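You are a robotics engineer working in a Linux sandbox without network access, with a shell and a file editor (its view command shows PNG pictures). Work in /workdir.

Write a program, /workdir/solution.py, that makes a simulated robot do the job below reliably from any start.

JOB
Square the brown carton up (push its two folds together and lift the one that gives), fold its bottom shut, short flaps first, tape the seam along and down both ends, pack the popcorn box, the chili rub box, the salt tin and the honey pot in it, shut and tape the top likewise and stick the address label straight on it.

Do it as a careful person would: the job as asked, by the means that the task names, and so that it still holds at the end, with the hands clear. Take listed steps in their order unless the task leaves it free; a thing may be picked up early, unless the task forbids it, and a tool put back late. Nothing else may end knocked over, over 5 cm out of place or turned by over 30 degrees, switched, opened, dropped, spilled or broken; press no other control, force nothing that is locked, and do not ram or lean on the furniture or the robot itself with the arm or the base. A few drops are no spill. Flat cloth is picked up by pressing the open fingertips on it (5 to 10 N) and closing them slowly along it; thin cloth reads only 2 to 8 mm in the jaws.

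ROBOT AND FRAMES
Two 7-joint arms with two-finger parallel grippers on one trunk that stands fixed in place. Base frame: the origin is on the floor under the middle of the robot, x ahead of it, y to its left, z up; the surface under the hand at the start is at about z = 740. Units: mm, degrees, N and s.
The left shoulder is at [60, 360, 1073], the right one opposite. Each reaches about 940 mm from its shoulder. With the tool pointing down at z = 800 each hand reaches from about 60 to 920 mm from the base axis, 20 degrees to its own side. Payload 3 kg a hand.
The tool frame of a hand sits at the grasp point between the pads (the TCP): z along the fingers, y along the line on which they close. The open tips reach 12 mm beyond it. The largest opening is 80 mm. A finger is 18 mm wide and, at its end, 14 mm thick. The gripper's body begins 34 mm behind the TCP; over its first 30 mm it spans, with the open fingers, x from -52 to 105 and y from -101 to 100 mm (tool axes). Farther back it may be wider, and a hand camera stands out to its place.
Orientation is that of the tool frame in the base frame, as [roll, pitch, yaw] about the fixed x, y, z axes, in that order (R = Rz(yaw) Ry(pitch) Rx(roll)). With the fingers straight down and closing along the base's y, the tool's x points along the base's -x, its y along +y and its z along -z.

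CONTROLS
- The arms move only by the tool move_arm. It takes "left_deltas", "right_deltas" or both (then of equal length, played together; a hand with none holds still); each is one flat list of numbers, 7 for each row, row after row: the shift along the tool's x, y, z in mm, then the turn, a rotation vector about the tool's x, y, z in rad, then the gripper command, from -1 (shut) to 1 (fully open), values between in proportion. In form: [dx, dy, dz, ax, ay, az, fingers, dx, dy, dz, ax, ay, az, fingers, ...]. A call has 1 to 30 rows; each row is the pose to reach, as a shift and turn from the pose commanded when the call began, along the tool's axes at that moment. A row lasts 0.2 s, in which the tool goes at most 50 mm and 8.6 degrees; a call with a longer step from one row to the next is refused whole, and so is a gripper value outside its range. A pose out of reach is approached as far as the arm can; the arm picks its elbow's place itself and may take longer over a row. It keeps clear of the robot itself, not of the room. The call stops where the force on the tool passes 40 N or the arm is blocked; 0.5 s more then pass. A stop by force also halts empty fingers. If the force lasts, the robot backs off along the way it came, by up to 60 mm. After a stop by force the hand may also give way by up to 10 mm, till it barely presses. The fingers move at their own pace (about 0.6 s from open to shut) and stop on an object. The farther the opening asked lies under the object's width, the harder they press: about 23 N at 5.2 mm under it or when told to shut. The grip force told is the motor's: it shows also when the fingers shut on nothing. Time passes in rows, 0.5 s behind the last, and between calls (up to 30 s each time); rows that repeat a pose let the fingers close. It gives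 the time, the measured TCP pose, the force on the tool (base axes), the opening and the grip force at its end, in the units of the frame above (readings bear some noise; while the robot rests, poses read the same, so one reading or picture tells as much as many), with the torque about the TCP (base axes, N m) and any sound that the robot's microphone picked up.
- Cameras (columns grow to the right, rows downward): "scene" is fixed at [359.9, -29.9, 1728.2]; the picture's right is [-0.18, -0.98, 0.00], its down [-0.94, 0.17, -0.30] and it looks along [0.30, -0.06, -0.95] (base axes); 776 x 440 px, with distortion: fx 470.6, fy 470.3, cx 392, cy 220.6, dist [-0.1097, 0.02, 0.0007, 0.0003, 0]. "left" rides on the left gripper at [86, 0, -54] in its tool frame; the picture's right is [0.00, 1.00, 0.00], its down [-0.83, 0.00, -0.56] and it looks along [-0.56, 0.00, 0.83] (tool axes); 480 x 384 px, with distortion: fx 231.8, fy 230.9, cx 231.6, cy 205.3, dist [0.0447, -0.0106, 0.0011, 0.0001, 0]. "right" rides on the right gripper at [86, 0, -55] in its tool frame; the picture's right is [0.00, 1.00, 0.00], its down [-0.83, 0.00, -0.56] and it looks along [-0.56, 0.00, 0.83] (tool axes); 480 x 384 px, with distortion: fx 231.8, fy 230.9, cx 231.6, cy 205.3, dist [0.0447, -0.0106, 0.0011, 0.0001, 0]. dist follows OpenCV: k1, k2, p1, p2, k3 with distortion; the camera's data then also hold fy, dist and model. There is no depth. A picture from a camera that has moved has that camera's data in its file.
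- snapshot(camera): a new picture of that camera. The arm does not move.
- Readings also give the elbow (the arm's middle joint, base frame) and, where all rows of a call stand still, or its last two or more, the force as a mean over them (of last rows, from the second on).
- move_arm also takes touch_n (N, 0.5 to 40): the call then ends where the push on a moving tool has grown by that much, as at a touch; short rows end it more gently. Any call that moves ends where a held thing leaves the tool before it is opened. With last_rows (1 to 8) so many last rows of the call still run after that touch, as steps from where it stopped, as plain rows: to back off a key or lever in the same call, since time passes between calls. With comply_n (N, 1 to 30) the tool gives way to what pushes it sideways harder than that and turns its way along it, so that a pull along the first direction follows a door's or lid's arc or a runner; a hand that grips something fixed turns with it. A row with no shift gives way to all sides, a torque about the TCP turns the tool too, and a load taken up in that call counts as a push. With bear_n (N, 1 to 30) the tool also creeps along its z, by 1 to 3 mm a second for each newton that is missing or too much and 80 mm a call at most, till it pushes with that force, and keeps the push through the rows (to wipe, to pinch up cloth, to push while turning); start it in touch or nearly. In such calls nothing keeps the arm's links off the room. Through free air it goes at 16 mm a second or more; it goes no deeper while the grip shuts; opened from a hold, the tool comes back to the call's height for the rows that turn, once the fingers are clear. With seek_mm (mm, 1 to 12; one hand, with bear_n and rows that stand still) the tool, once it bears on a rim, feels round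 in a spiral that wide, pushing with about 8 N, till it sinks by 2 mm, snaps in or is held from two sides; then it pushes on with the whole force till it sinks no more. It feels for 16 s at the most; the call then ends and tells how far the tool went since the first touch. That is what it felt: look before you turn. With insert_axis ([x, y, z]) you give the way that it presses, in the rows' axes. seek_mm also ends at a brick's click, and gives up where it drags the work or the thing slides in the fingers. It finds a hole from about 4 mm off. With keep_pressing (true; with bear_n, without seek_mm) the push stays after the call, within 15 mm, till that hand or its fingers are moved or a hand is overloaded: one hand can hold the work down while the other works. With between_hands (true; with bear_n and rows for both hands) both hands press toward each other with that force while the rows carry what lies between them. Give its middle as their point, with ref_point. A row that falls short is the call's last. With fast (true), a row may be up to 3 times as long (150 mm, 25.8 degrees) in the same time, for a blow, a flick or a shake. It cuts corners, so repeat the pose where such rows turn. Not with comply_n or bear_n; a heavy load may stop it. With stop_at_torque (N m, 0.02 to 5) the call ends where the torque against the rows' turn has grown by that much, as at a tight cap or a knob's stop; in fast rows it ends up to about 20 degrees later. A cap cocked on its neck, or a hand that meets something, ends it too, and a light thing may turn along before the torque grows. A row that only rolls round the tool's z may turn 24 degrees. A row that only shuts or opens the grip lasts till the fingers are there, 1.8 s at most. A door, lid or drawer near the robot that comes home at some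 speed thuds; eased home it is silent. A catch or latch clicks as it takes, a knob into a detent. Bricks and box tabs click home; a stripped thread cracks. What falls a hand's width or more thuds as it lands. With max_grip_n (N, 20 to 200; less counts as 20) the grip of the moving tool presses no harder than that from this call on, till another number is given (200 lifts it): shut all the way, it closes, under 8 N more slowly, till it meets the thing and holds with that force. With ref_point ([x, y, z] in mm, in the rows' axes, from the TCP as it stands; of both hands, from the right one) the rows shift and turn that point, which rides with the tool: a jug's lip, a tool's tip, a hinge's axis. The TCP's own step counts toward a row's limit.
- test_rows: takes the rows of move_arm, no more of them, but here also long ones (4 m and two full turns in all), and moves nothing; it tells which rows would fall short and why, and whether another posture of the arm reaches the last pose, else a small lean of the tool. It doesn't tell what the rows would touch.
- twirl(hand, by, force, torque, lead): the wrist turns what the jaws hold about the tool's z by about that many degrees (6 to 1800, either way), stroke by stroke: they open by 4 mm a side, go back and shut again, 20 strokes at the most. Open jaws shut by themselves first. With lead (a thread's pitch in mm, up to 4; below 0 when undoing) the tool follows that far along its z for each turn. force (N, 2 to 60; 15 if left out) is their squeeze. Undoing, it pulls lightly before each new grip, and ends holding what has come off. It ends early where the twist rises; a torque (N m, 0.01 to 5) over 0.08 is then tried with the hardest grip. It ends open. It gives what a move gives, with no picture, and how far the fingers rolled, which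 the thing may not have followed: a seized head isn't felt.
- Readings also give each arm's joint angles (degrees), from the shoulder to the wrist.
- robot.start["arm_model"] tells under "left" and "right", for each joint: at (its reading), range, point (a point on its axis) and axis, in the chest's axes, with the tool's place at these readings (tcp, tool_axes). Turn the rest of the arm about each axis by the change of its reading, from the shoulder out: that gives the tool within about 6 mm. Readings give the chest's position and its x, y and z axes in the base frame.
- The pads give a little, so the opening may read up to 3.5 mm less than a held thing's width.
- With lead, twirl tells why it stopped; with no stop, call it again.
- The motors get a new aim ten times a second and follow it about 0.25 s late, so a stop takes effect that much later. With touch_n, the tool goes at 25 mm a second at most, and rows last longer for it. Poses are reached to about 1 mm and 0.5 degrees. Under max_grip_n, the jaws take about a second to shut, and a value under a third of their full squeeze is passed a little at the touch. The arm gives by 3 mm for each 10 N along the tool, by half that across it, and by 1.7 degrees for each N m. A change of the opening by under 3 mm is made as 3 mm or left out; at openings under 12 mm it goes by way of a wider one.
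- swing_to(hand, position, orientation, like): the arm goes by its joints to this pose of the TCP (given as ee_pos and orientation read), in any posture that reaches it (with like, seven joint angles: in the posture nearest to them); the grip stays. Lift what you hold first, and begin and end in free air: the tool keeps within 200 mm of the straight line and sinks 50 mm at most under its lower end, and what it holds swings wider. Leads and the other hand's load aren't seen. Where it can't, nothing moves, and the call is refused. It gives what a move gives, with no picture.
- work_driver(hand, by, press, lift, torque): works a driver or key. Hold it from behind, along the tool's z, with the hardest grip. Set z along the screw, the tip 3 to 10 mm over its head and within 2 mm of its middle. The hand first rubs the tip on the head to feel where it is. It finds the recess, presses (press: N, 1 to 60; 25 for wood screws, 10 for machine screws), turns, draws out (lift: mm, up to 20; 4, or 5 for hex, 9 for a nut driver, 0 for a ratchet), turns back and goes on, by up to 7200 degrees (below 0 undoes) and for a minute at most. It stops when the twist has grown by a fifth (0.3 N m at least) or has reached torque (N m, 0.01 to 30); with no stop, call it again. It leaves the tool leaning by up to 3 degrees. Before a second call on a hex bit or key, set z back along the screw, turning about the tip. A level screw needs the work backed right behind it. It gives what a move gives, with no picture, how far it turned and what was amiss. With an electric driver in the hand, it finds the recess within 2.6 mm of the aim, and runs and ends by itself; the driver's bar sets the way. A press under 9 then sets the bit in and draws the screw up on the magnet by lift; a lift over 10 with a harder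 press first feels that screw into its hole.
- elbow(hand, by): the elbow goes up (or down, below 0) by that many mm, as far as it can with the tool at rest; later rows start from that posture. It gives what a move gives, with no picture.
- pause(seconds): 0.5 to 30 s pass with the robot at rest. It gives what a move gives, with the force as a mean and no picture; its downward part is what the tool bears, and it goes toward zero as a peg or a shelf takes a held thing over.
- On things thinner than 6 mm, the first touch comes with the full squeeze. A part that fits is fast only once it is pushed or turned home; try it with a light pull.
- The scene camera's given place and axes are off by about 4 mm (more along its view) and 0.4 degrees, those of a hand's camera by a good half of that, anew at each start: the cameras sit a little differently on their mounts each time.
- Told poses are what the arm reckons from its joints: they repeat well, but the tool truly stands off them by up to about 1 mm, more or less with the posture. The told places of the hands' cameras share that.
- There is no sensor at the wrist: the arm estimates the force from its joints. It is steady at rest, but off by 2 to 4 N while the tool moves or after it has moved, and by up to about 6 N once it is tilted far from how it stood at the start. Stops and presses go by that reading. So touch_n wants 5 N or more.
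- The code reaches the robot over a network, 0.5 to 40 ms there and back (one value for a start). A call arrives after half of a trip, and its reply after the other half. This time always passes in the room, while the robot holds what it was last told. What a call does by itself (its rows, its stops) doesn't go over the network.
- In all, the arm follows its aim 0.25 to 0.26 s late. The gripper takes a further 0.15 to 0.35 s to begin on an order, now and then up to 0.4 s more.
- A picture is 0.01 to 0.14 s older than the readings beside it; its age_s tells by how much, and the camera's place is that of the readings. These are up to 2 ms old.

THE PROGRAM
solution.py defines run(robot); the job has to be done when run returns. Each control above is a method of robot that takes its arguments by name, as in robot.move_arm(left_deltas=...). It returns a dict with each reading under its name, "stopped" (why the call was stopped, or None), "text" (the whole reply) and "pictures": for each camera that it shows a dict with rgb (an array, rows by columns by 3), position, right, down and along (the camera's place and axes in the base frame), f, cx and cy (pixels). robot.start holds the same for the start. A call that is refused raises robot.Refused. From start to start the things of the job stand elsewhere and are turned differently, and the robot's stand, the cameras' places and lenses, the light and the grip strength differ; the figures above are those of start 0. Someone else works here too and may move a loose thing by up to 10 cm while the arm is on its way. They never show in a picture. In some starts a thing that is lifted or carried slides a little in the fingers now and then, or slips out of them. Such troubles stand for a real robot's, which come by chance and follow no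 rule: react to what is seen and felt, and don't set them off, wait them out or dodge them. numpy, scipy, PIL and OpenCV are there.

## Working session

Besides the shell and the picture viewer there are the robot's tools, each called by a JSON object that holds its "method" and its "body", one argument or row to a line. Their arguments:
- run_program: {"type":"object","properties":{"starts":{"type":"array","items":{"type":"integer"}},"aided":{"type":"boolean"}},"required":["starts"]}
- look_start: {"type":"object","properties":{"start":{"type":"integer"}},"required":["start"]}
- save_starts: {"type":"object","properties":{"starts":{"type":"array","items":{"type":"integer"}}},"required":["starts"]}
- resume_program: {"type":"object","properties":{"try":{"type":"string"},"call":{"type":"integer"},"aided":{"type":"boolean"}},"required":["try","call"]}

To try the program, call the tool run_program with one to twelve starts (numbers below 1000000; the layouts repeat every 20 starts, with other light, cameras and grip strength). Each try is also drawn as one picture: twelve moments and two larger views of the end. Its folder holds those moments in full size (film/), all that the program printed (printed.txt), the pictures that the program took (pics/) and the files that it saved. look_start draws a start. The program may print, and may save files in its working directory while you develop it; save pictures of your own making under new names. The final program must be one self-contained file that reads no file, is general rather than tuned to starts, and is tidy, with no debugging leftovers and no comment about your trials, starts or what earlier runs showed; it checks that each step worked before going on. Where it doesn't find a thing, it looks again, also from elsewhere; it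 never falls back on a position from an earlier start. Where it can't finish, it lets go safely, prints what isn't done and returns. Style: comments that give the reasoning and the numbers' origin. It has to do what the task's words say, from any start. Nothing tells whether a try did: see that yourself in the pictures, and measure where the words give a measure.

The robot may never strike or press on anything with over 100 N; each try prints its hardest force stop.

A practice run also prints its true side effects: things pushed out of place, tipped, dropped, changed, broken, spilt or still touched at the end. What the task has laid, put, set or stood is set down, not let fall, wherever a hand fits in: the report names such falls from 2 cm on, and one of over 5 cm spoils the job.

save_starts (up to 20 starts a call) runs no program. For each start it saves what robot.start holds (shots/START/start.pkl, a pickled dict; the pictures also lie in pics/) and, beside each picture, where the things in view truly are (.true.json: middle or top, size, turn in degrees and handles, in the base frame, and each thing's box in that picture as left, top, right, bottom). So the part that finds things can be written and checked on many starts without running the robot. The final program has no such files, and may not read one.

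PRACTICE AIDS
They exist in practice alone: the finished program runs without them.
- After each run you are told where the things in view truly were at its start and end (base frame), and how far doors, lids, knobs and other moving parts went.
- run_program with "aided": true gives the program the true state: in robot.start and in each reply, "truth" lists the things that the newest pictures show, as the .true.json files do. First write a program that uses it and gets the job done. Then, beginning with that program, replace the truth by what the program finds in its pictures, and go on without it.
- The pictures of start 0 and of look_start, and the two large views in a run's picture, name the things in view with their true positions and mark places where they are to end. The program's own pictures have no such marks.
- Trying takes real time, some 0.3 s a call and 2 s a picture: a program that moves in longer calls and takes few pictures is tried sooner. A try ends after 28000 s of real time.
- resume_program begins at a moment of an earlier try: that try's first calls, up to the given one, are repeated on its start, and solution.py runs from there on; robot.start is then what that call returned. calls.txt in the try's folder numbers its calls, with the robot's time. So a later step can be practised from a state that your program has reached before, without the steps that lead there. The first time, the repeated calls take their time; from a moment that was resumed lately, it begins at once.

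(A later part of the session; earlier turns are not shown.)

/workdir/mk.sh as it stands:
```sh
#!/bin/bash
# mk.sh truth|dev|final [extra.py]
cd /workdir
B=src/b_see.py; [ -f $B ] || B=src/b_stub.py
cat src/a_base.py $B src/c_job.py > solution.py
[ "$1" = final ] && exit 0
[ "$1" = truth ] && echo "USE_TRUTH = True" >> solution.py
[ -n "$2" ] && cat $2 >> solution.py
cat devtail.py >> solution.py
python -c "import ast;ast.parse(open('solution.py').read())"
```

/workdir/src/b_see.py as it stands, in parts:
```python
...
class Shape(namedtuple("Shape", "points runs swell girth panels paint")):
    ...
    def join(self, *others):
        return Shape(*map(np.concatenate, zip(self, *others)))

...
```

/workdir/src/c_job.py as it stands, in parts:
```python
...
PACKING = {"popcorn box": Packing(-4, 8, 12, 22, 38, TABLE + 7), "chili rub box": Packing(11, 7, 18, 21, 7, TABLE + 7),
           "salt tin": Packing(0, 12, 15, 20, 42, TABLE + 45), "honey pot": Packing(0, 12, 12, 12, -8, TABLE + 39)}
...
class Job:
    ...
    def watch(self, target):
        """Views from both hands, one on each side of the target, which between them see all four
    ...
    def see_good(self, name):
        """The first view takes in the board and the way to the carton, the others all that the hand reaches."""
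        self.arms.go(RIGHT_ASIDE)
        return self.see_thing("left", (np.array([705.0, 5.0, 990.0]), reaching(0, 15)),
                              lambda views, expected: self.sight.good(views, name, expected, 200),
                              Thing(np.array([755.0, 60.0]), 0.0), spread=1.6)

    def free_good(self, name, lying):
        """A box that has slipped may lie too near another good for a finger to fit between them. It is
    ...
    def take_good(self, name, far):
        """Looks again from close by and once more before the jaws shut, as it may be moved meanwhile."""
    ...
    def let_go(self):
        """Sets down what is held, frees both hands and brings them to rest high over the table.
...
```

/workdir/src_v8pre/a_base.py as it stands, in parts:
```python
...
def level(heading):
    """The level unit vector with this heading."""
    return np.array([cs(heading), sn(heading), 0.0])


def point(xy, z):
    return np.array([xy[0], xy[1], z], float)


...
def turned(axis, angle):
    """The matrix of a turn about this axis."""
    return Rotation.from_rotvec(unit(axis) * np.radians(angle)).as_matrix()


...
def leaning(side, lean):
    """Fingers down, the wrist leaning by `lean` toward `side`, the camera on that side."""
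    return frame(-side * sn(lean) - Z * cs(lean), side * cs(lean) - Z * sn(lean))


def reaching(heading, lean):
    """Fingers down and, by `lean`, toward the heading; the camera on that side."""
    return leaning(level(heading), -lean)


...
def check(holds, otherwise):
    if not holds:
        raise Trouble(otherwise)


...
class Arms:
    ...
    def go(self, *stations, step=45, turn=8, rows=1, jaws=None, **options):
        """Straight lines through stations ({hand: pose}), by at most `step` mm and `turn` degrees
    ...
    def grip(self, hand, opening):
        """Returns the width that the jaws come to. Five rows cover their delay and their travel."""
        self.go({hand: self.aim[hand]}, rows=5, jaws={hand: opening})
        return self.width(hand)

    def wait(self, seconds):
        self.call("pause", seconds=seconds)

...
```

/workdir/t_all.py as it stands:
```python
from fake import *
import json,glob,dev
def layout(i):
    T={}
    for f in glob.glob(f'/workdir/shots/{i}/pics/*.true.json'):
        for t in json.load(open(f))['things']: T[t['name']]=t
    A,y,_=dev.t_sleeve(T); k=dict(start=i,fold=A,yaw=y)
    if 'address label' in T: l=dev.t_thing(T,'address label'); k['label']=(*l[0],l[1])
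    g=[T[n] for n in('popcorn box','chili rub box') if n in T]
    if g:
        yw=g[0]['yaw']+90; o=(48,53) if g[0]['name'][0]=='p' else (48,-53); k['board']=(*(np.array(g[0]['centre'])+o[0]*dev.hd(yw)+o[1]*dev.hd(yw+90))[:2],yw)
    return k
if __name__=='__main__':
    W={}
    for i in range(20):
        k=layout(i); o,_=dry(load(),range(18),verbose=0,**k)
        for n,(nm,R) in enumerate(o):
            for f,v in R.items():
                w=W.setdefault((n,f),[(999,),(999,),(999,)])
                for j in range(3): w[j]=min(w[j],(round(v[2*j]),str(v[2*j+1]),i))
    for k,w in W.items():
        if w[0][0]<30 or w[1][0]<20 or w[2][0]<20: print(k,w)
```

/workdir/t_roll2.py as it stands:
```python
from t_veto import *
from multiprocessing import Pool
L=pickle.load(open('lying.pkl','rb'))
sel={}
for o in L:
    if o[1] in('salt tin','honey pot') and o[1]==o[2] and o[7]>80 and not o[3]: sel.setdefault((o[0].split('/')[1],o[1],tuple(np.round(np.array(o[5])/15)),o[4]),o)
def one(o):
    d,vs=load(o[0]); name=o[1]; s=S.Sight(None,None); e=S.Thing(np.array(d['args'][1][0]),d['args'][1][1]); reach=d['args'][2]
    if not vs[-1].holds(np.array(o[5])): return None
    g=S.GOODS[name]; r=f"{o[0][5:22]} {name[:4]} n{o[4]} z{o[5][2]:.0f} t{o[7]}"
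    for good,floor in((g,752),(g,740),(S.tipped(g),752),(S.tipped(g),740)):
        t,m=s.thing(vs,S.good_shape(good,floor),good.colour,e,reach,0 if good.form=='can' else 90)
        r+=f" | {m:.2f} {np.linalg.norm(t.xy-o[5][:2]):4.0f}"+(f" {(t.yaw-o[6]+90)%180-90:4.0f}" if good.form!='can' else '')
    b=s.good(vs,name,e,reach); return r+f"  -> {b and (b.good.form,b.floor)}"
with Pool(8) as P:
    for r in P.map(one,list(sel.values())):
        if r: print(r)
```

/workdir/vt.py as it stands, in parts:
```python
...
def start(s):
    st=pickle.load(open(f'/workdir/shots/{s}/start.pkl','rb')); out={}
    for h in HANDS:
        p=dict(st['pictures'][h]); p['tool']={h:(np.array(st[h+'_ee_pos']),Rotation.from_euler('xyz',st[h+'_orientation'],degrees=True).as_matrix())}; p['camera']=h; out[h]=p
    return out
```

```bash
cd /workdir && export OMP_NUM_THREADS=1; python t_roll2.py | sed 's/|.*->/->/'; ./mk.sh final; time python t_all.py 2>&1 | tail -30; awk 'length>120' solution.py
```

```text
065_start41/d035_ hone n1 z763 t180 -> ('can', 752.0)
065_start41/d038_ hone n2 z763 t180 -> ('can', 740.0)
089_start130/d037 salt n1 z778 t89 -> ('roll', 752.0)
089_start130/d038 salt n2 z778 t89 -> ('roll', 752.0)
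089_start130/d046 salt n1 z778 t89 -> ('roll', 752.0)
089_start130/d047 salt n2 z778 t89 -> ('roll', 752.0)
089_start130/d049 salt n1 z778 t89 -> ('roll', 752.0)
089_start130/d050 salt n2 z778 t89 -> ('roll', 752.0)
089_start130/d058 hone n1 z764 t89 -> ('roll', 740.0)
089_start130/d059 hone n2 z764 t89 -> ('roll', 740.0)
089_start131/d043 hone n1 z776 t89 -> ('can', 752.0)
089_start131/d044 hone n2 z776 t89 -> ('roll', 752.0)
089_start131/d049 hone n1 z775 t180 -> ('can', 740.0)
089_start131/d050 hone n2 z775 t180 -> ('can', 752.0)
089_start134/d035 salt n1 z766 t89 -> ('can', 752.0)
089_start134/d036 salt n2 z766 t89 -> ('roll', 740.0)
089_start135/d038 hone n1 z776 t89 -> ('can', 752.0)
089_start138/d026 salt n1 z778 t89 -> ('roll', 752.0)
089_start138/d027 salt n2 z778 t89 -> ('roll', 752.0)
089_start141/d031 salt n1 z762 t176 -> None
(1, 'overbend_sleeve') [(122, '(24, 12)', 0), (34, 'l4', 0), (8, 'l20feeder', 9)]
(2, 'stand_sleeve') [(218, '(18, 18)', 0), (26, 'r4', 0), (-2, 'r20table', 0)]
(5, 'run_tape') [(21, '(24, 0)', 0), (11, 'r4', 0), (102, 'l20feeder', 12)]
(5, 'cut_tape') [(104, '(45, 16)', 7), (12, 'r4', 0), (102, 'l20feeder', 12)]
(6, 'flip_box') [(142, '(16, 14)', 0), (20, 'l2', 2), (10, 'l25feeder', 12)]
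(8, 'take_good') [(413, '(13, 18)', 9), (47, 'l2', 9), (8, 'l18feeder', 15)]
(9, 'take_good') [(443, '(13, 18)', 2), (46, 'l7', 5), (10, 'l12goods', 0)]
(10, 'take_good') [(416, '(13, 18)', 7), (27, 'l2', 9), (14, 'l10goods', 0)]
(10, 'stow_good') [(169, '(13, 18)', 0), (19, 'l4', 0), (55, 'l18table', 0)]
(15, 'run_tape') [(21, '(24, 0)', 0), (16, 'r4', 0), (28, 'l20feeder', 12)]
(15, 'cut_tape') [(111, '(45, 16)', 0), (17, 'r4', 0), (28, 'l20feeder', 12)]
(17, 'carry_label') [(111, '(26, 43)', 13), (16, 'l4', 17), (56, 'l0table', 2)]
real	1m18.580s
user	1m16.104s
sys	0m2.254s
```

```bash
cd /workdir && cat > x11.py <<'E'
TRACE=()
def experiment(robot):
    import dev
    j=Job(robot); a=j.arms; x=robot.start['right_ee_pos']; seed=int(abs(x[0]*10+x[1]*7)); rng=np.random.default_rng(seed)
    j.watch(np.array([640.,-200,800])); res=[]
    def fetch(name):
        for attempt in range(6):
            try:
                lying=j.see_good(name)
                if lying and j.missed_grips and j.free_good(name,lying): dev.log('FREED'); res.append('F'); lying=j.see_good(name)
                check(lying,'not seen'); return attempt,j.take_good(name,lying)
            except Trouble as t:
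                dev.log('TROUBLE',name,t); j.let_go(); j.watch(np.array([640.,-200,800]))
                if 'not seen' in str(t): break
        return 9,None
    def put(p,A):
        j.good_held=None; a.go({'left':(point(p,990),A)},{'left':(p+25*Z,A)},step=30); a.go({'left':(p-8*Z,A)},step=2,touch_n=6); a.grip('left',80); a.go({'left':(point(p,955),A)},step=15)
    names=list(PACKING)
    for n,name in enumerate(names):
      try:
        nb=j.see_good(names[(1,3,3,2)[n]]) if n<2 else None
        k,good=fetch(name); res.append(f'{name[0]}{k}')
        if k==9: continue
        p,A=j.good_held['left']
        for rep in range(1 if n<2 else 2):
            if n==0:   # near the chili box, the finger just fitting in; then pushed on by the finger
                d=level(nb.yaw+90); d=d*np.sign(d[1]); gap=(point(nb.xy,0)-point(p,0))@d-72; put(p+d*(gap-19),A); q=p+d*(gap-19)
                a.go({'left':(q-d*52+40*Z,A)},jaws={'left':0}); a.go({'left':(q-d*58+40*Z,A)},rows=3); a.go({'left':(q-d*58-8*Z,A)},step=8); a.go({'left':(q-d*(50-rng.uniform(8,15))-8*Z,A)},step=3); a.go({'left':(q-d*56+160*Z,A)})
            elif n==1: # against the honey pot
                put(point(nb.xy,p[2])-A[:,0]*(1,1,0)*(49-11+1),A)
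            else:      # laid on its side
                B=reaching(-25,40 if good.form=='can' else 15); q=point((760+rng.uniform(-20,20),(30,120)[n-2]),0)
                j.good_held=None; B=turned(Z,rng.uniform(-10,60))@B
                if good.form=='can': B=turned(B[:,1],-12*np.sign(np.cross(B[:,1],B[:,2])@level(-25))*-1)@leaning(level(160),0) if 0 else reaching(-25+rng.uniform(-10,50),-40)
                a.go({'left':(q+990*Z,B)},{'left':(q+808*Z,B)},step=30); a.grip('left',80); a.go({'left':(q+960*Z,B)}); a.wait(3)
            k,good=fetch(name); res.append(f'{name[0]}{k}{good.form[0] if good else ""}')
            if k==9: break
        else:
            at=point(((500,-300),(510,-235),(570,-235),(600,-170))[n],0); A=reaching(-45,20); j.good_held=None
            a.go({'left':(at+955*Z,A)}); a.go({'left':(at+815*Z,A)},step=20); a.go({'left':(at+760*Z,A)},step=3,touch_n=6); a.grip('left',80); a.go({'left':(at+955*Z,A)})
      except Trouble as t: dev.log('SETUP',t); res.append('S'); j.let_go(); j.watch(np.array([640.,-200,800]))
    print(' '.join(res))
E
./mk.sh dev x11.py
```

```text
(no output)
```

{"method": "run_program", "body": {
  "starts": [131,134,136,138,139],
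  "aided": true
}}

```text
start 131: the program ran to its end; ended at 184 s after 113 calls; force stops 1, the hardest at 50 N; side effects: gift salt was dropped, not set down; gift honey was dropped, not set down; picture: runs/090_start131/film.png
truly, at the start (base frame, mm): brown carton middle [634.0, -165.0, 742.0], turned -80.0 degrees; popcorn box middle [698.0, 51.0, 771.0], turned -99.0 degrees; brown carton inside top [587.0, -173.0, 818.0], turned -80.0 degrees; chili rub box middle [715.0, 155.0, 768.0], turned -99.0 degrees; salt tin middle [793.0, 38.0, 772.0], turned -99.0 degrees; honey pot middle [809.0, 137.0, 775.0], turned -99.0 degrees; address label middle [511.0, 47.0, 815.0], turned -93.0 degrees; label feeder middle [537.0, 45.0, 777.0], turned -93.0 degrees; gift board middle [754.0, 95.0, 746.0], turned -99.0 degrees; brown carton front bottom flap middle [544.0, -181.0, 742.0], turned to 0.0 degrees (shut 90.0, open 0.0); brown carton back bottom flap middle [569.0, -329.0, 751.0], turned to 0.0 degrees (shut 90.0, open 0.0); brown carton left bottom flap middle [542.0, -146.0, 748.0], turned to 0.0 degrees (shut 90.0, open 0.0); brown carton right bottom flap middle [579.0, -363.0, 744.0], turned to -0.0 degrees (shut 90.0, open 0.0); brown carton back wall middle [659.0, -313.0, 751.0], turned to 178.0 degrees (shut 90.0, open 0.0); brown carton left wall middle [628.0, -131.0, 748.0], turned to 2.0 degrees (shut 90.0, open 0.0); brown carton left top flap middle [714.0, -116.0, 748.0], turned to 0.0 degrees (shut 90.0, open 0.0)
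truly, at the end (base frame, mm): brown carton middle [634.0, -166.0, 742.0], turned -80.0 degrees; popcorn box middle [723.0, 48.0, 771.0], turned -100.0 degrees; brown carton inside top [587.0, -173.0, 819.0], turned -80.0 degrees; chili rub box middle [499.0, -226.0, 765.0], turned -129.0 degrees; salt tin middle [775.0, 42.0, 772.0], turned -100.0 degrees; honey pot middle [740.0, 119.0, 775.0], turned -72.0 degrees; address label middle [511.0, 47.0, 815.0], turned -93.0 degrees; brown carton back wall middle [659.0, -313.0, 751.0], turned to 178.0 degrees (shut 90.0, open 0.0); label feeder middle [537.0, 45.0, 777.0], turned -93.0 degrees; brown carton back bottom flap middle [569.0, -329.0, 751.0], turned to 0.5 degrees (shut 90.0, open 0.0); brown carton left wall middle [628.0, -131.0, 748.0], turned to 2.0 degrees (shut 90.0, open 0.0); brown carton right bottom flap middle [579.0, -363.0, 744.0], turned to -0.1 degrees (shut 90.0, open 0.0); brown carton left top flap middle [714.0, -116.0, 748.0], turned to 0.0 degrees (shut 90.0, open 0.0); brown carton back top flap middle [749.0, -298.0, 751.0], turned to 0.0 degrees (shut 90.0, open 0.0); brown carton left bottom flap middle [542.0, -146.0, 748.0], turned to 0.4 degrees (shut 90.0, open 0.0); brown carton front top flap middle [724.0, -150.0, 742.0], turned to 0.0 degrees (shut 90.0, open 0.0)
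truly, parts that move: brown carton front bottom flap turns from 90 (shut) to 0 (open) degrees: 0 at the start, 0 to 0 on the way, -0 at the end; brown carton back bottom flap turns from 90 (shut) to 0 (open) degrees: 0 at the start, 0 to 0.5 on the way, 0.5 at the end; brown carton left bottom flap turns from 90 (shut) to 0 (open) degrees: 0 at the start, 0 to 0.4 on the way, 0.4 at the end; brown carton right bottom flap turns from 90 (shut) to 0 (open) degrees: -0 at the start, -0.1 to -0 on the way, -0.1 at the end; brown carton back wall turns from 90 (shut) to 0 (open) degrees: 178 at the start, 178 to 178 on the way, 178 at the end; brown carton left wall turns from 90 (shut) to 0 (open) degrees: 2 at the start, 2 to 2 on the way, 2 at the end; brown carton left top flap turns from 90 (shut) to 0 (open) degrees: 0 at the start, 0 to 0 on the way, 0 at the end; brown carton back top flap turns from 90 (shut) to 0 (open) degrees: 0 at the start, 0 to 0 on the way, 0 at the end
p0 S c0 c0b s0 S h0 S

start 134: the program ran to its end; ended at 286 s after 178 calls; force stops 0; side effects: none; picture: runs/090_start134/film.png
truly, at the start (base frame, mm): brown carton middle [628.0, -185.0, 742.0], turned -90.0 degrees; popcorn box middle [700.0, 32.0, 771.0], turned -90.0 degrees; brown carton inside top [581.0, -185.0, 818.0], turned -90.0 degrees; chili rub box middle [700.0, 138.0, 768.0], turned -90.0 degrees; salt tin middle [796.0, 35.0, 772.0], turned -90.0 degrees; honey pot middle [796.0, 135.0, 775.0], turned -90.0 degrees; address label middle [537.0, 60.0, 815.0], turned -90.0 degrees; brown carton back bottom flap middle [537.0, -335.0, 751.0], turned to 0.0 degrees (shut 90.0, open 0.0); brown carton front bottom flap middle [537.0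, -185.0, 742.0], turned to 0.0 degrees (shut 90.0, open 0.0); brown carton left bottom flap middle [541.0, -150.0, 748.0], turned to 0.0 degrees (shut 90.0, open 0.0); brown carton right bottom flap middle [541.0, -370.0, 744.0], turned to -0.0 degrees (shut 90.0, open 0.0); brown carton back wall middle [628.0, -335.0, 751.0], turned to 178.0 degrees (shut 90.0, open 0.0); brown carton left wall middle [628.0, -150.0, 748.0], turned to 2.0 degrees (shut 90.0, open 0.0); label feeder middle [563.0, 60.0, 777.0], turned -90.0 degrees; brown carton right wall middle [628.0, -370.0, 744.0], turned to 2.0 degrees (shut 90.0, open 0.0); gift board middle [748.0, 85.0, 746.0], turned -90.0 degrees
truly, at the end (base frame, mm): brown carton middle [629.0, -185.0, 742.0], turned -90.0 degrees; popcorn box middle [506.0, -306.0, 771.0], turned -135.0 degrees; brown carton inside top [581.0, -185.0, 819.0], turned -90.0 degrees; chili rub box middle [504.0, -229.0, 768.0], turned -135.0 degrees; salt tin middle [661.0, 23.0, 772.0], turned -94.0 degrees; honey pot middle [663.0, 149.0, 775.0], turned -114.0 degrees; address label middle [537.0, 60.0, 815.0], turned -90.0 degrees; brown carton back wall middle [629.0, -335.0, 751.0], turned to 178.0 degrees (shut 90.0, open 0.0); label feeder middle [563.0, 60.0, 777.0], turned -90.0 degrees; brown carton right wall middle [628.0, -370.0, 744.0], turned to 2.0 degrees (shut 90.0, open 0.0); brown carton back top flap middle [720.0, -335.0, 751.0], turned to 0.0 degrees (shut 90.0, open 0.0); brown carton left wall middle [629.0, -150.0, 748.0], turned to 2.0 degrees (shut 90.0, open 0.0); brown carton back bottom flap middle [537.0, -335.0, 751.0], turned to 0.5 degrees (shut 90.0, open 0.0); brown carton right top flap middle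 [716.0, -370.0, 744.0], turned to -0.0 degrees (shut 90.0, open 0.0); brown carton left top flap middle [716.0, -150.0, 748.0], turned to 0.0 degrees (shut 90.0, open 0.0); brown carton right bottom flap middle [541.0, -370.0, 744.0], turned to -0.1 degrees (shut 90.0, open 0.0)
truly, parts that move: brown carton back bottom flap turns from 90 (shut) to 0 (open) degrees: 0 at the start, 0 to 0.6 on the way, 0.5 at the end; brown carton front bottom flap turns from 90 (shut) to 0 (open) degrees: 0 at the start, 0 to 0 on the way, -0 at the end; brown carton left bottom flap turns from 90 (shut) to 0 (open) degrees: 0 at the start, 0 to 0.4 on the way, 0.4 at the end; brown carton right bottom flap turns from 90 (shut) to 0 (open) degrees: -0 at the start, -0.1 to -0 on the way, -0.1 at the end; brown carton back wall turns from 90 (shut) to 0 (open) degrees: 178 at the start, 178 to 178 on the way, 178 at the end; brown carton left wall turns from 90 (shut) to 0 (open) degrees: 2 at the start, 2 to 2 on the way, 2 at the end; brown carton right wall turns from 90 (shut) to 0 (open) degrees: 2 at the start, 2 to 2 on the way, 2 at the end; brown carton back top flap turns from 90 (shut) to 0 (open) degrees: 0 at the start, 0 to 0 on the way, 0 at the end
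p0 F F p2b c0 c0b s0 S h0 S

start 136: the program ran to its end; ended at 573 s after 360 calls; force stops 0; side effects: none; picture: runs/090_start136/film.png
truly, at the start (base frame, mm): brown carton middle [624.0, -167.0, 742.0], turned -99.0 degrees; popcorn box middle [709.0, 34.0, 771.0], turned -96.0 degrees; brown carton inside top [578.0, -160.0, 818.0], turned -99.0 degrees; chili rub box middle [721.0, 139.0, 768.0], turned -96.0 degrees; salt tin middle [805.0, 26.0, 772.0], turned -96.0 degrees; honey pot middle [816.0, 125.0, 775.0], turned -96.0 degrees; address label middle [541.0, 83.0, 815.0], turned -85.0 degrees; label feeder middle [567.0, 85.0, 777.0], turned -85.0 degrees; brown carton back bottom flap middle [510.0, -301.0, 751.0], turned to 0.0 degrees (shut 90.0, open 0.0); brown carton right bottom flap middle [508.0, -336.0, 744.0], turned to -0.0 degrees (shut 90.0, open 0.0); brown carton back wall middle [600.0, -315.0, 751.0], turned to 178.0 degrees (shut 90.0, open 0.0); brown carton right wall middle [594.0, -350.0, 744.0], turned to 2.0 degrees (shut 90.0, open 0.0); gift board middle [763.0, 81.0, 746.0], turned -96.0 degrees; brown carton back top flap middle [690.0, -330.0, 751.0], turned to 0.0 degrees (shut 90.0, open 0.0); brown carton right top flap middle [681.0, -364.0, 744.0], turned to -0.0 degrees (shut 90.0, open 0.0); brown carton front bottom flap middle [534.0, -153.0, 742.0], turned to 0.0 degrees (shut 90.0, open 0.0)
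truly, at the end (base frame, mm): brown carton middle [624.0, -167.0, 742.0], turned -99.0 degrees; popcorn box middle [504.0, -304.0, 771.0], turned -135.0 degrees; brown carton inside top [578.0, -160.0, 818.0], turned -99.0 degrees; chili rub box middle [503.0, -229.0, 768.0], turned -134.0 degrees; salt tin middle [818.0, 72.0, 772.0], turned -76.0 degrees; honey pot middle [818.0, 124.0, 775.0], turned -96.0 degrees; address label middle [541.0, 83.0, 815.0], turned -85.0 degrees; brown carton back wall middle [600.0, -315.0, 751.0], turned to 178.0 degrees (shut 90.0, open 0.0); brown carton back top flap middle [690.0, -330.0, 751.0], turned to 0.0 degrees (shut 90.0, open 0.0); brown carton right wall middle [594.0, -350.0, 744.0], turned to 2.0 degrees (shut 90.0, open 0.0); brown carton right top flap middle [681.0, -364.0, 744.0], turned to 0.0 degrees (shut 90.0, open 0.0); brown carton left wall middle [630.0, -133.0, 748.0], turned to 2.0 degrees (shut 90.0, open 0.0); label feeder middle [567.0, 85.0, 777.0], turned -85.0 degrees; brown carton left bottom flap middle [543.0, -119.0, 748.0], turned to 0.0 degrees (shut 90.0, open 0.0); brown carton left top flap middle [716.0, -147.0, 748.0], turned to 0.0 degrees (shut 90.0, open 0.0); brown carton back bottom flap middle [510.0, -301.0, 751.0], turned to 0.5 degrees (shut 90.0, open 0.0)
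truly, parts that move: brown carton back bottom flap turns from 90 (shut) to 0 (open) degrees: 0 at the start, 0 to 0.5 on the way, 0.5 at the end; brown carton right bottom flap turns from 90 (shut) to 0 (open) degrees: -0 at the start, -0.1 to -0 on the way, -0.1 at the end; brown carton back wall turns from 90 (shut) to 0 (open) degrees: 178 at the start, 178 to 178 on the way, 178 at the end; brown carton right wall turns from 90 (shut) to 0 (open) degrees: 2 at the start, 2 to 2 on the way, 2 at the end; brown carton back top flap turns from 90 (shut) to 0 (open) degrees: 0 at the start, 0 to 0 on the way, 0 at the end; brown carton right top flap turns from 90 (shut) to 0 (open) degrees: -0 at the start, -0 to -0 on the way, 0 at the end; brown carton front bottom flap turns from 90 (shut) to 0 (open) degrees: 0 at the start, 0 to 0 on the way, 0 at the end; brown carton left wall turns from 90 (shut) to 0 (open) degrees: 2 at the start, 2 to 2 on the way, 2 at the end
p0 F F p2b c0 c0b s9 h9

start 138: the program ran to its end; ended at 351 s after 218 calls; force stops 0; side effects: none; picture: runs/090_start138/film.png
truly, at the start (base frame, mm): brown carton middle [585.0, -218.0, 742.0], turned -96.0 degrees; popcorn box middle [695.0, 21.0, 771.0], turned -101.0 degrees; brown carton inside top [538.0, -213.0, 818.0], turned -96.0 degrees; chili rub box middle [715.0, 125.0, 768.0], turned -101.0 degrees; salt tin middle [790.0, 6.0, 772.0], turned -101.0 degrees; honey pot middle [809.0, 104.0, 775.0], turned -101.0 degrees; address label middle [528.0, 35.0, 815.0], turned -99.0 degrees; label feeder middle [554.0, 31.0, 777.0], turned -99.0 degrees; gift board middle [752.0, 64.0, 746.0], turned -101.0 degrees; brown carton back wall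 middle [569.0, -367.0, 751.0], turned to 178.0 degrees (shut 90.0, open 0.0); brown carton back top flap middle [660.0, -376.0, 751.0], turned to 0.0 degrees (shut 90.0, open 0.0); brown carton back bottom flap middle [478.0, -357.0, 751.0], turned to 0.0 degrees (shut 90.0, open 0.0); brown carton left wall middle [588.0, -183.0, 748.0], turned to 2.0 degrees (shut 90.0, open 0.0); brown carton front top flap middle [676.0, -227.0, 742.0], turned to 0.0 degrees (shut 90.0, open 0.0); brown carton left top flap middle [675.0, -192.0, 748.0], turned to 0.0 degrees (shut 90.0, open 0.0); brown carton front bottom flap middle [494.0, -208.0, 742.0], turned to 0.0 degrees (shut 90.0, open 0.0)
truly, at the end (base frame, mm): brown carton middle [585.0, -218.0, 742.0], turned -96.0 degrees; popcorn box middle [504.0, -303.0, 771.0], turned -134.0 degrees; brown carton inside top [538.0, -213.0, 818.0], turned -96.0 degrees; chili rub box middle [502.0, -226.0, 768.0], turned -134.0 degrees; salt tin middle [821.0, -95.0, 760.0], turned 52.0 degrees; honey pot middle [610.0, 111.0, 763.0], turned -112.0 degrees; address label middle [528.0, 35.0, 815.0], turned -99.0 degrees; label feeder middle [554.0, 31.0, 777.0], turned -99.0 degrees; brown carton back top flap middle [660.0, -376.0, 751.0], turned to 0.0 degrees (shut 90.0, open 0.0); brown carton back wall middle [569.0, -367.0, 751.0], turned to 178.0 degrees (shut 90.0, open 0.0); brown carton left wall middle [588.0, -183.0, 748.0], turned to 2.0 degrees (shut 90.0, open 0.0); brown carton front top flap middle [676.0, -227.0, 742.0], turned to 0.0 degrees (shut 90.0, open 0.0); brown carton left top flap middle [675.0, -192.0, 748.0], turned to 0.0 degrees (shut 90.0, open 0.0); brown carton back bottom flap middle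 [478.0, -357.0, 751.0], turned to 0.5 degrees (shut 90.0, open 0.0); gift board middle [752.0, 64.0, 746.0], turned -101.0 degrees; brown carton left bottom flap middle [501.0, -174.0, 748.0], turned to 0.4 degrees (shut 90.0, open 0.0)
truly, parts that move: brown carton back wall turns from 90 (shut) to 0 (open) degrees: 178 at the start, 178 to 178 on the way, 178 at the end; brown carton back top flap turns from 90 (shut) to 0 (open) degrees: 0 at the start, 0 to 0 on the way, 0 at the end; brown carton back bottom flap turns from 90 (shut) to 0 (open) degrees: 0 at the start, 0 to 0.5 on the way, 0.5 at the end; brown carton left wall turns from 90 (shut) to 0 (open) degrees: 2 at the start, 2 to 2 on the way, 2 at the end; brown carton front top flap turns from 90 (shut) to 0 (open) degrees: 0 at the start, 0 to 0 on the way, 0 at the end; brown carton left top flap turns from 90 (shut) to 0 (open) degrees: 0 at the start, 0 to 0 on the way, 0 at the end; brown carton front bottom flap turns from 90 (shut) to 0 (open) degrees: 0 at the start, 0 to 0 on the way, -0 at the end; brown carton left bottom flap turns from 90 (shut) to 0 (open) degrees: 0 at the start, 0 to 0.4 on the way, 0.4 at the end
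p0 F F p2b c0 F c1b s0 S h0 S

start 139: the program ran to its end; ended at 475 s after 303 calls; force stops 0; side effects: gift honey was dropped, not set down; gift salt was dropped, not set down; picture: runs/090_start139/film.png
truly, at the start (base frame, mm): brown carton middle [658.0, -201.0, 742.0], turned -83.0 degrees; popcorn box middle [705.0, 30.0, 771.0], turned -96.0 degrees; brown carton inside top [612.0, -206.0, 818.0], turned -83.0 degrees; chili rub box middle [716.0, 135.0, 768.0], turned -96.0 degrees; salt tin middle [801.0, 23.0, 772.0], turned -96.0 degrees; honey pot middle [812.0, 122.0, 775.0], turned -96.0 degrees; address label middle [525.0, 31.0, 815.0], turned -82.0 degrees; label feeder middle [551.0, 35.0, 777.0], turned -82.0 degrees; brown carton back bottom flap middle [585.0, -360.0, 751.0], turned to 0.0 degrees (shut 90.0, open 0.0); brown carton front bottom flap middle [568.0, -211.0, 742.0], turned to 0.0 degrees (shut 90.0, open 0.0); brown carton right bottom flap middle [593.0, -395.0, 744.0], turned to -0.0 degrees (shut 90.0, open 0.0); brown carton left bottom flap middle [567.0, -176.0, 748.0], turned to 0.0 degrees (shut 90.0, open 0.0); gift board middle [758.0, 77.0, 746.0], turned -96.0 degrees; brown carton back wall middle [676.0, -350.0, 751.0], turned to 178.0 degrees (shut 90.0, open 0.0); brown carton right wall middle [680.0, -385.0, 744.0], turned to 2.0 degrees (shut 90.0, open 0.0); brown carton left wall middle [654.0, -166.0, 748.0], turned to 2.0 degrees (shut 90.0, open 0.0)
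truly, at the end (base frame, mm): brown carton middle [658.0, -201.0, 742.0], turned -83.0 degrees; popcorn box middle [502.0, -305.0, 765.0], turned -134.0 degrees; brown carton inside top [612.0, -206.0, 818.0], turned -83.0 degrees; chili rub box middle [501.0, -227.0, 762.0], turned -134.0 degrees; salt tin middle [748.0, 43.0, 772.0], turned -98.0 degrees; honey pot middle [783.0, 116.0, 775.0], turned -107.0 degrees; address label middle [525.0, 31.0, 815.0], turned -82.0 degrees; label feeder middle [551.0, 35.0, 777.0], turned -82.0 degrees; brown carton back wall middle [676.0, -350.0, 751.0], turned to 178.0 degrees (shut 90.0, open 0.0); brown carton back bottom flap middle [585.0, -360.0, 751.0], turned to 0.5 degrees (shut 90.0, open 0.0); brown carton right wall middle [680.0, -385.0, 744.0], turned to 2.0 degrees (shut 90.0, open 0.0); brown carton right bottom flap middle [593.0, -395.0, 744.0], turned to -0.1 degrees (shut 90.0, open 0.0); brown carton left wall middle [654.0, -166.0, 748.0], turned to 2.0 degrees (shut 90.0, open 0.0); brown carton back top flap middle [767.0, -339.0, 751.0], turned to 0.0 degrees (shut 90.0, open 0.0); brown carton left bottom flap middle [568.0, -176.0, 748.0], turned to 0.4 degrees (shut 90.0, open 0.0); brown carton left top flap middle [741.0, -156.0, 748.0], turned to 0.0 degrees (shut 90.0, open 0.0)
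truly, parts that move: brown carton back bottom flap turns from 90 (shut) to 0 (open) degrees: 0 at the start, 0 to 0.5 on the way, 0.5 at the end; brown carton front bottom flap turns from 90 (shut) to 0 (open) degrees: 0 at the start, 0 to 0 on the way, -0 at the end; brown carton right bottom flap turns from 90 (shut) to 0 (open) degrees: -0 at the start, -0.1 to -0 on the way, -0.1 at the end; brown carton left bottom flap turns from 90 (shut) to 0 (open) degrees: 0 at the start, 0 to 0.4 on the way, 0.4 at the end; brown carton back wall turns from 90 (shut) to 0 (open) degrees: 178 at the start, 178 to 178 on the way, 178 at the end; brown carton right wall turns from 90 (shut) to 0 (open) degrees: 2 at the start, 2 to 2 on the way, 2 at the end; brown carton left wall turns from 90 (shut) to 0 (open) degrees: 2 at the start, 2 to 2 on the way, 2 at the end; brown carton back top flap turns from 90 (shut) to 0 (open) degrees: 0 at the start, 0 to 0 on the way, 0 at the end
p0 F F p3b c0 F F c2b s0 S h2 S
```

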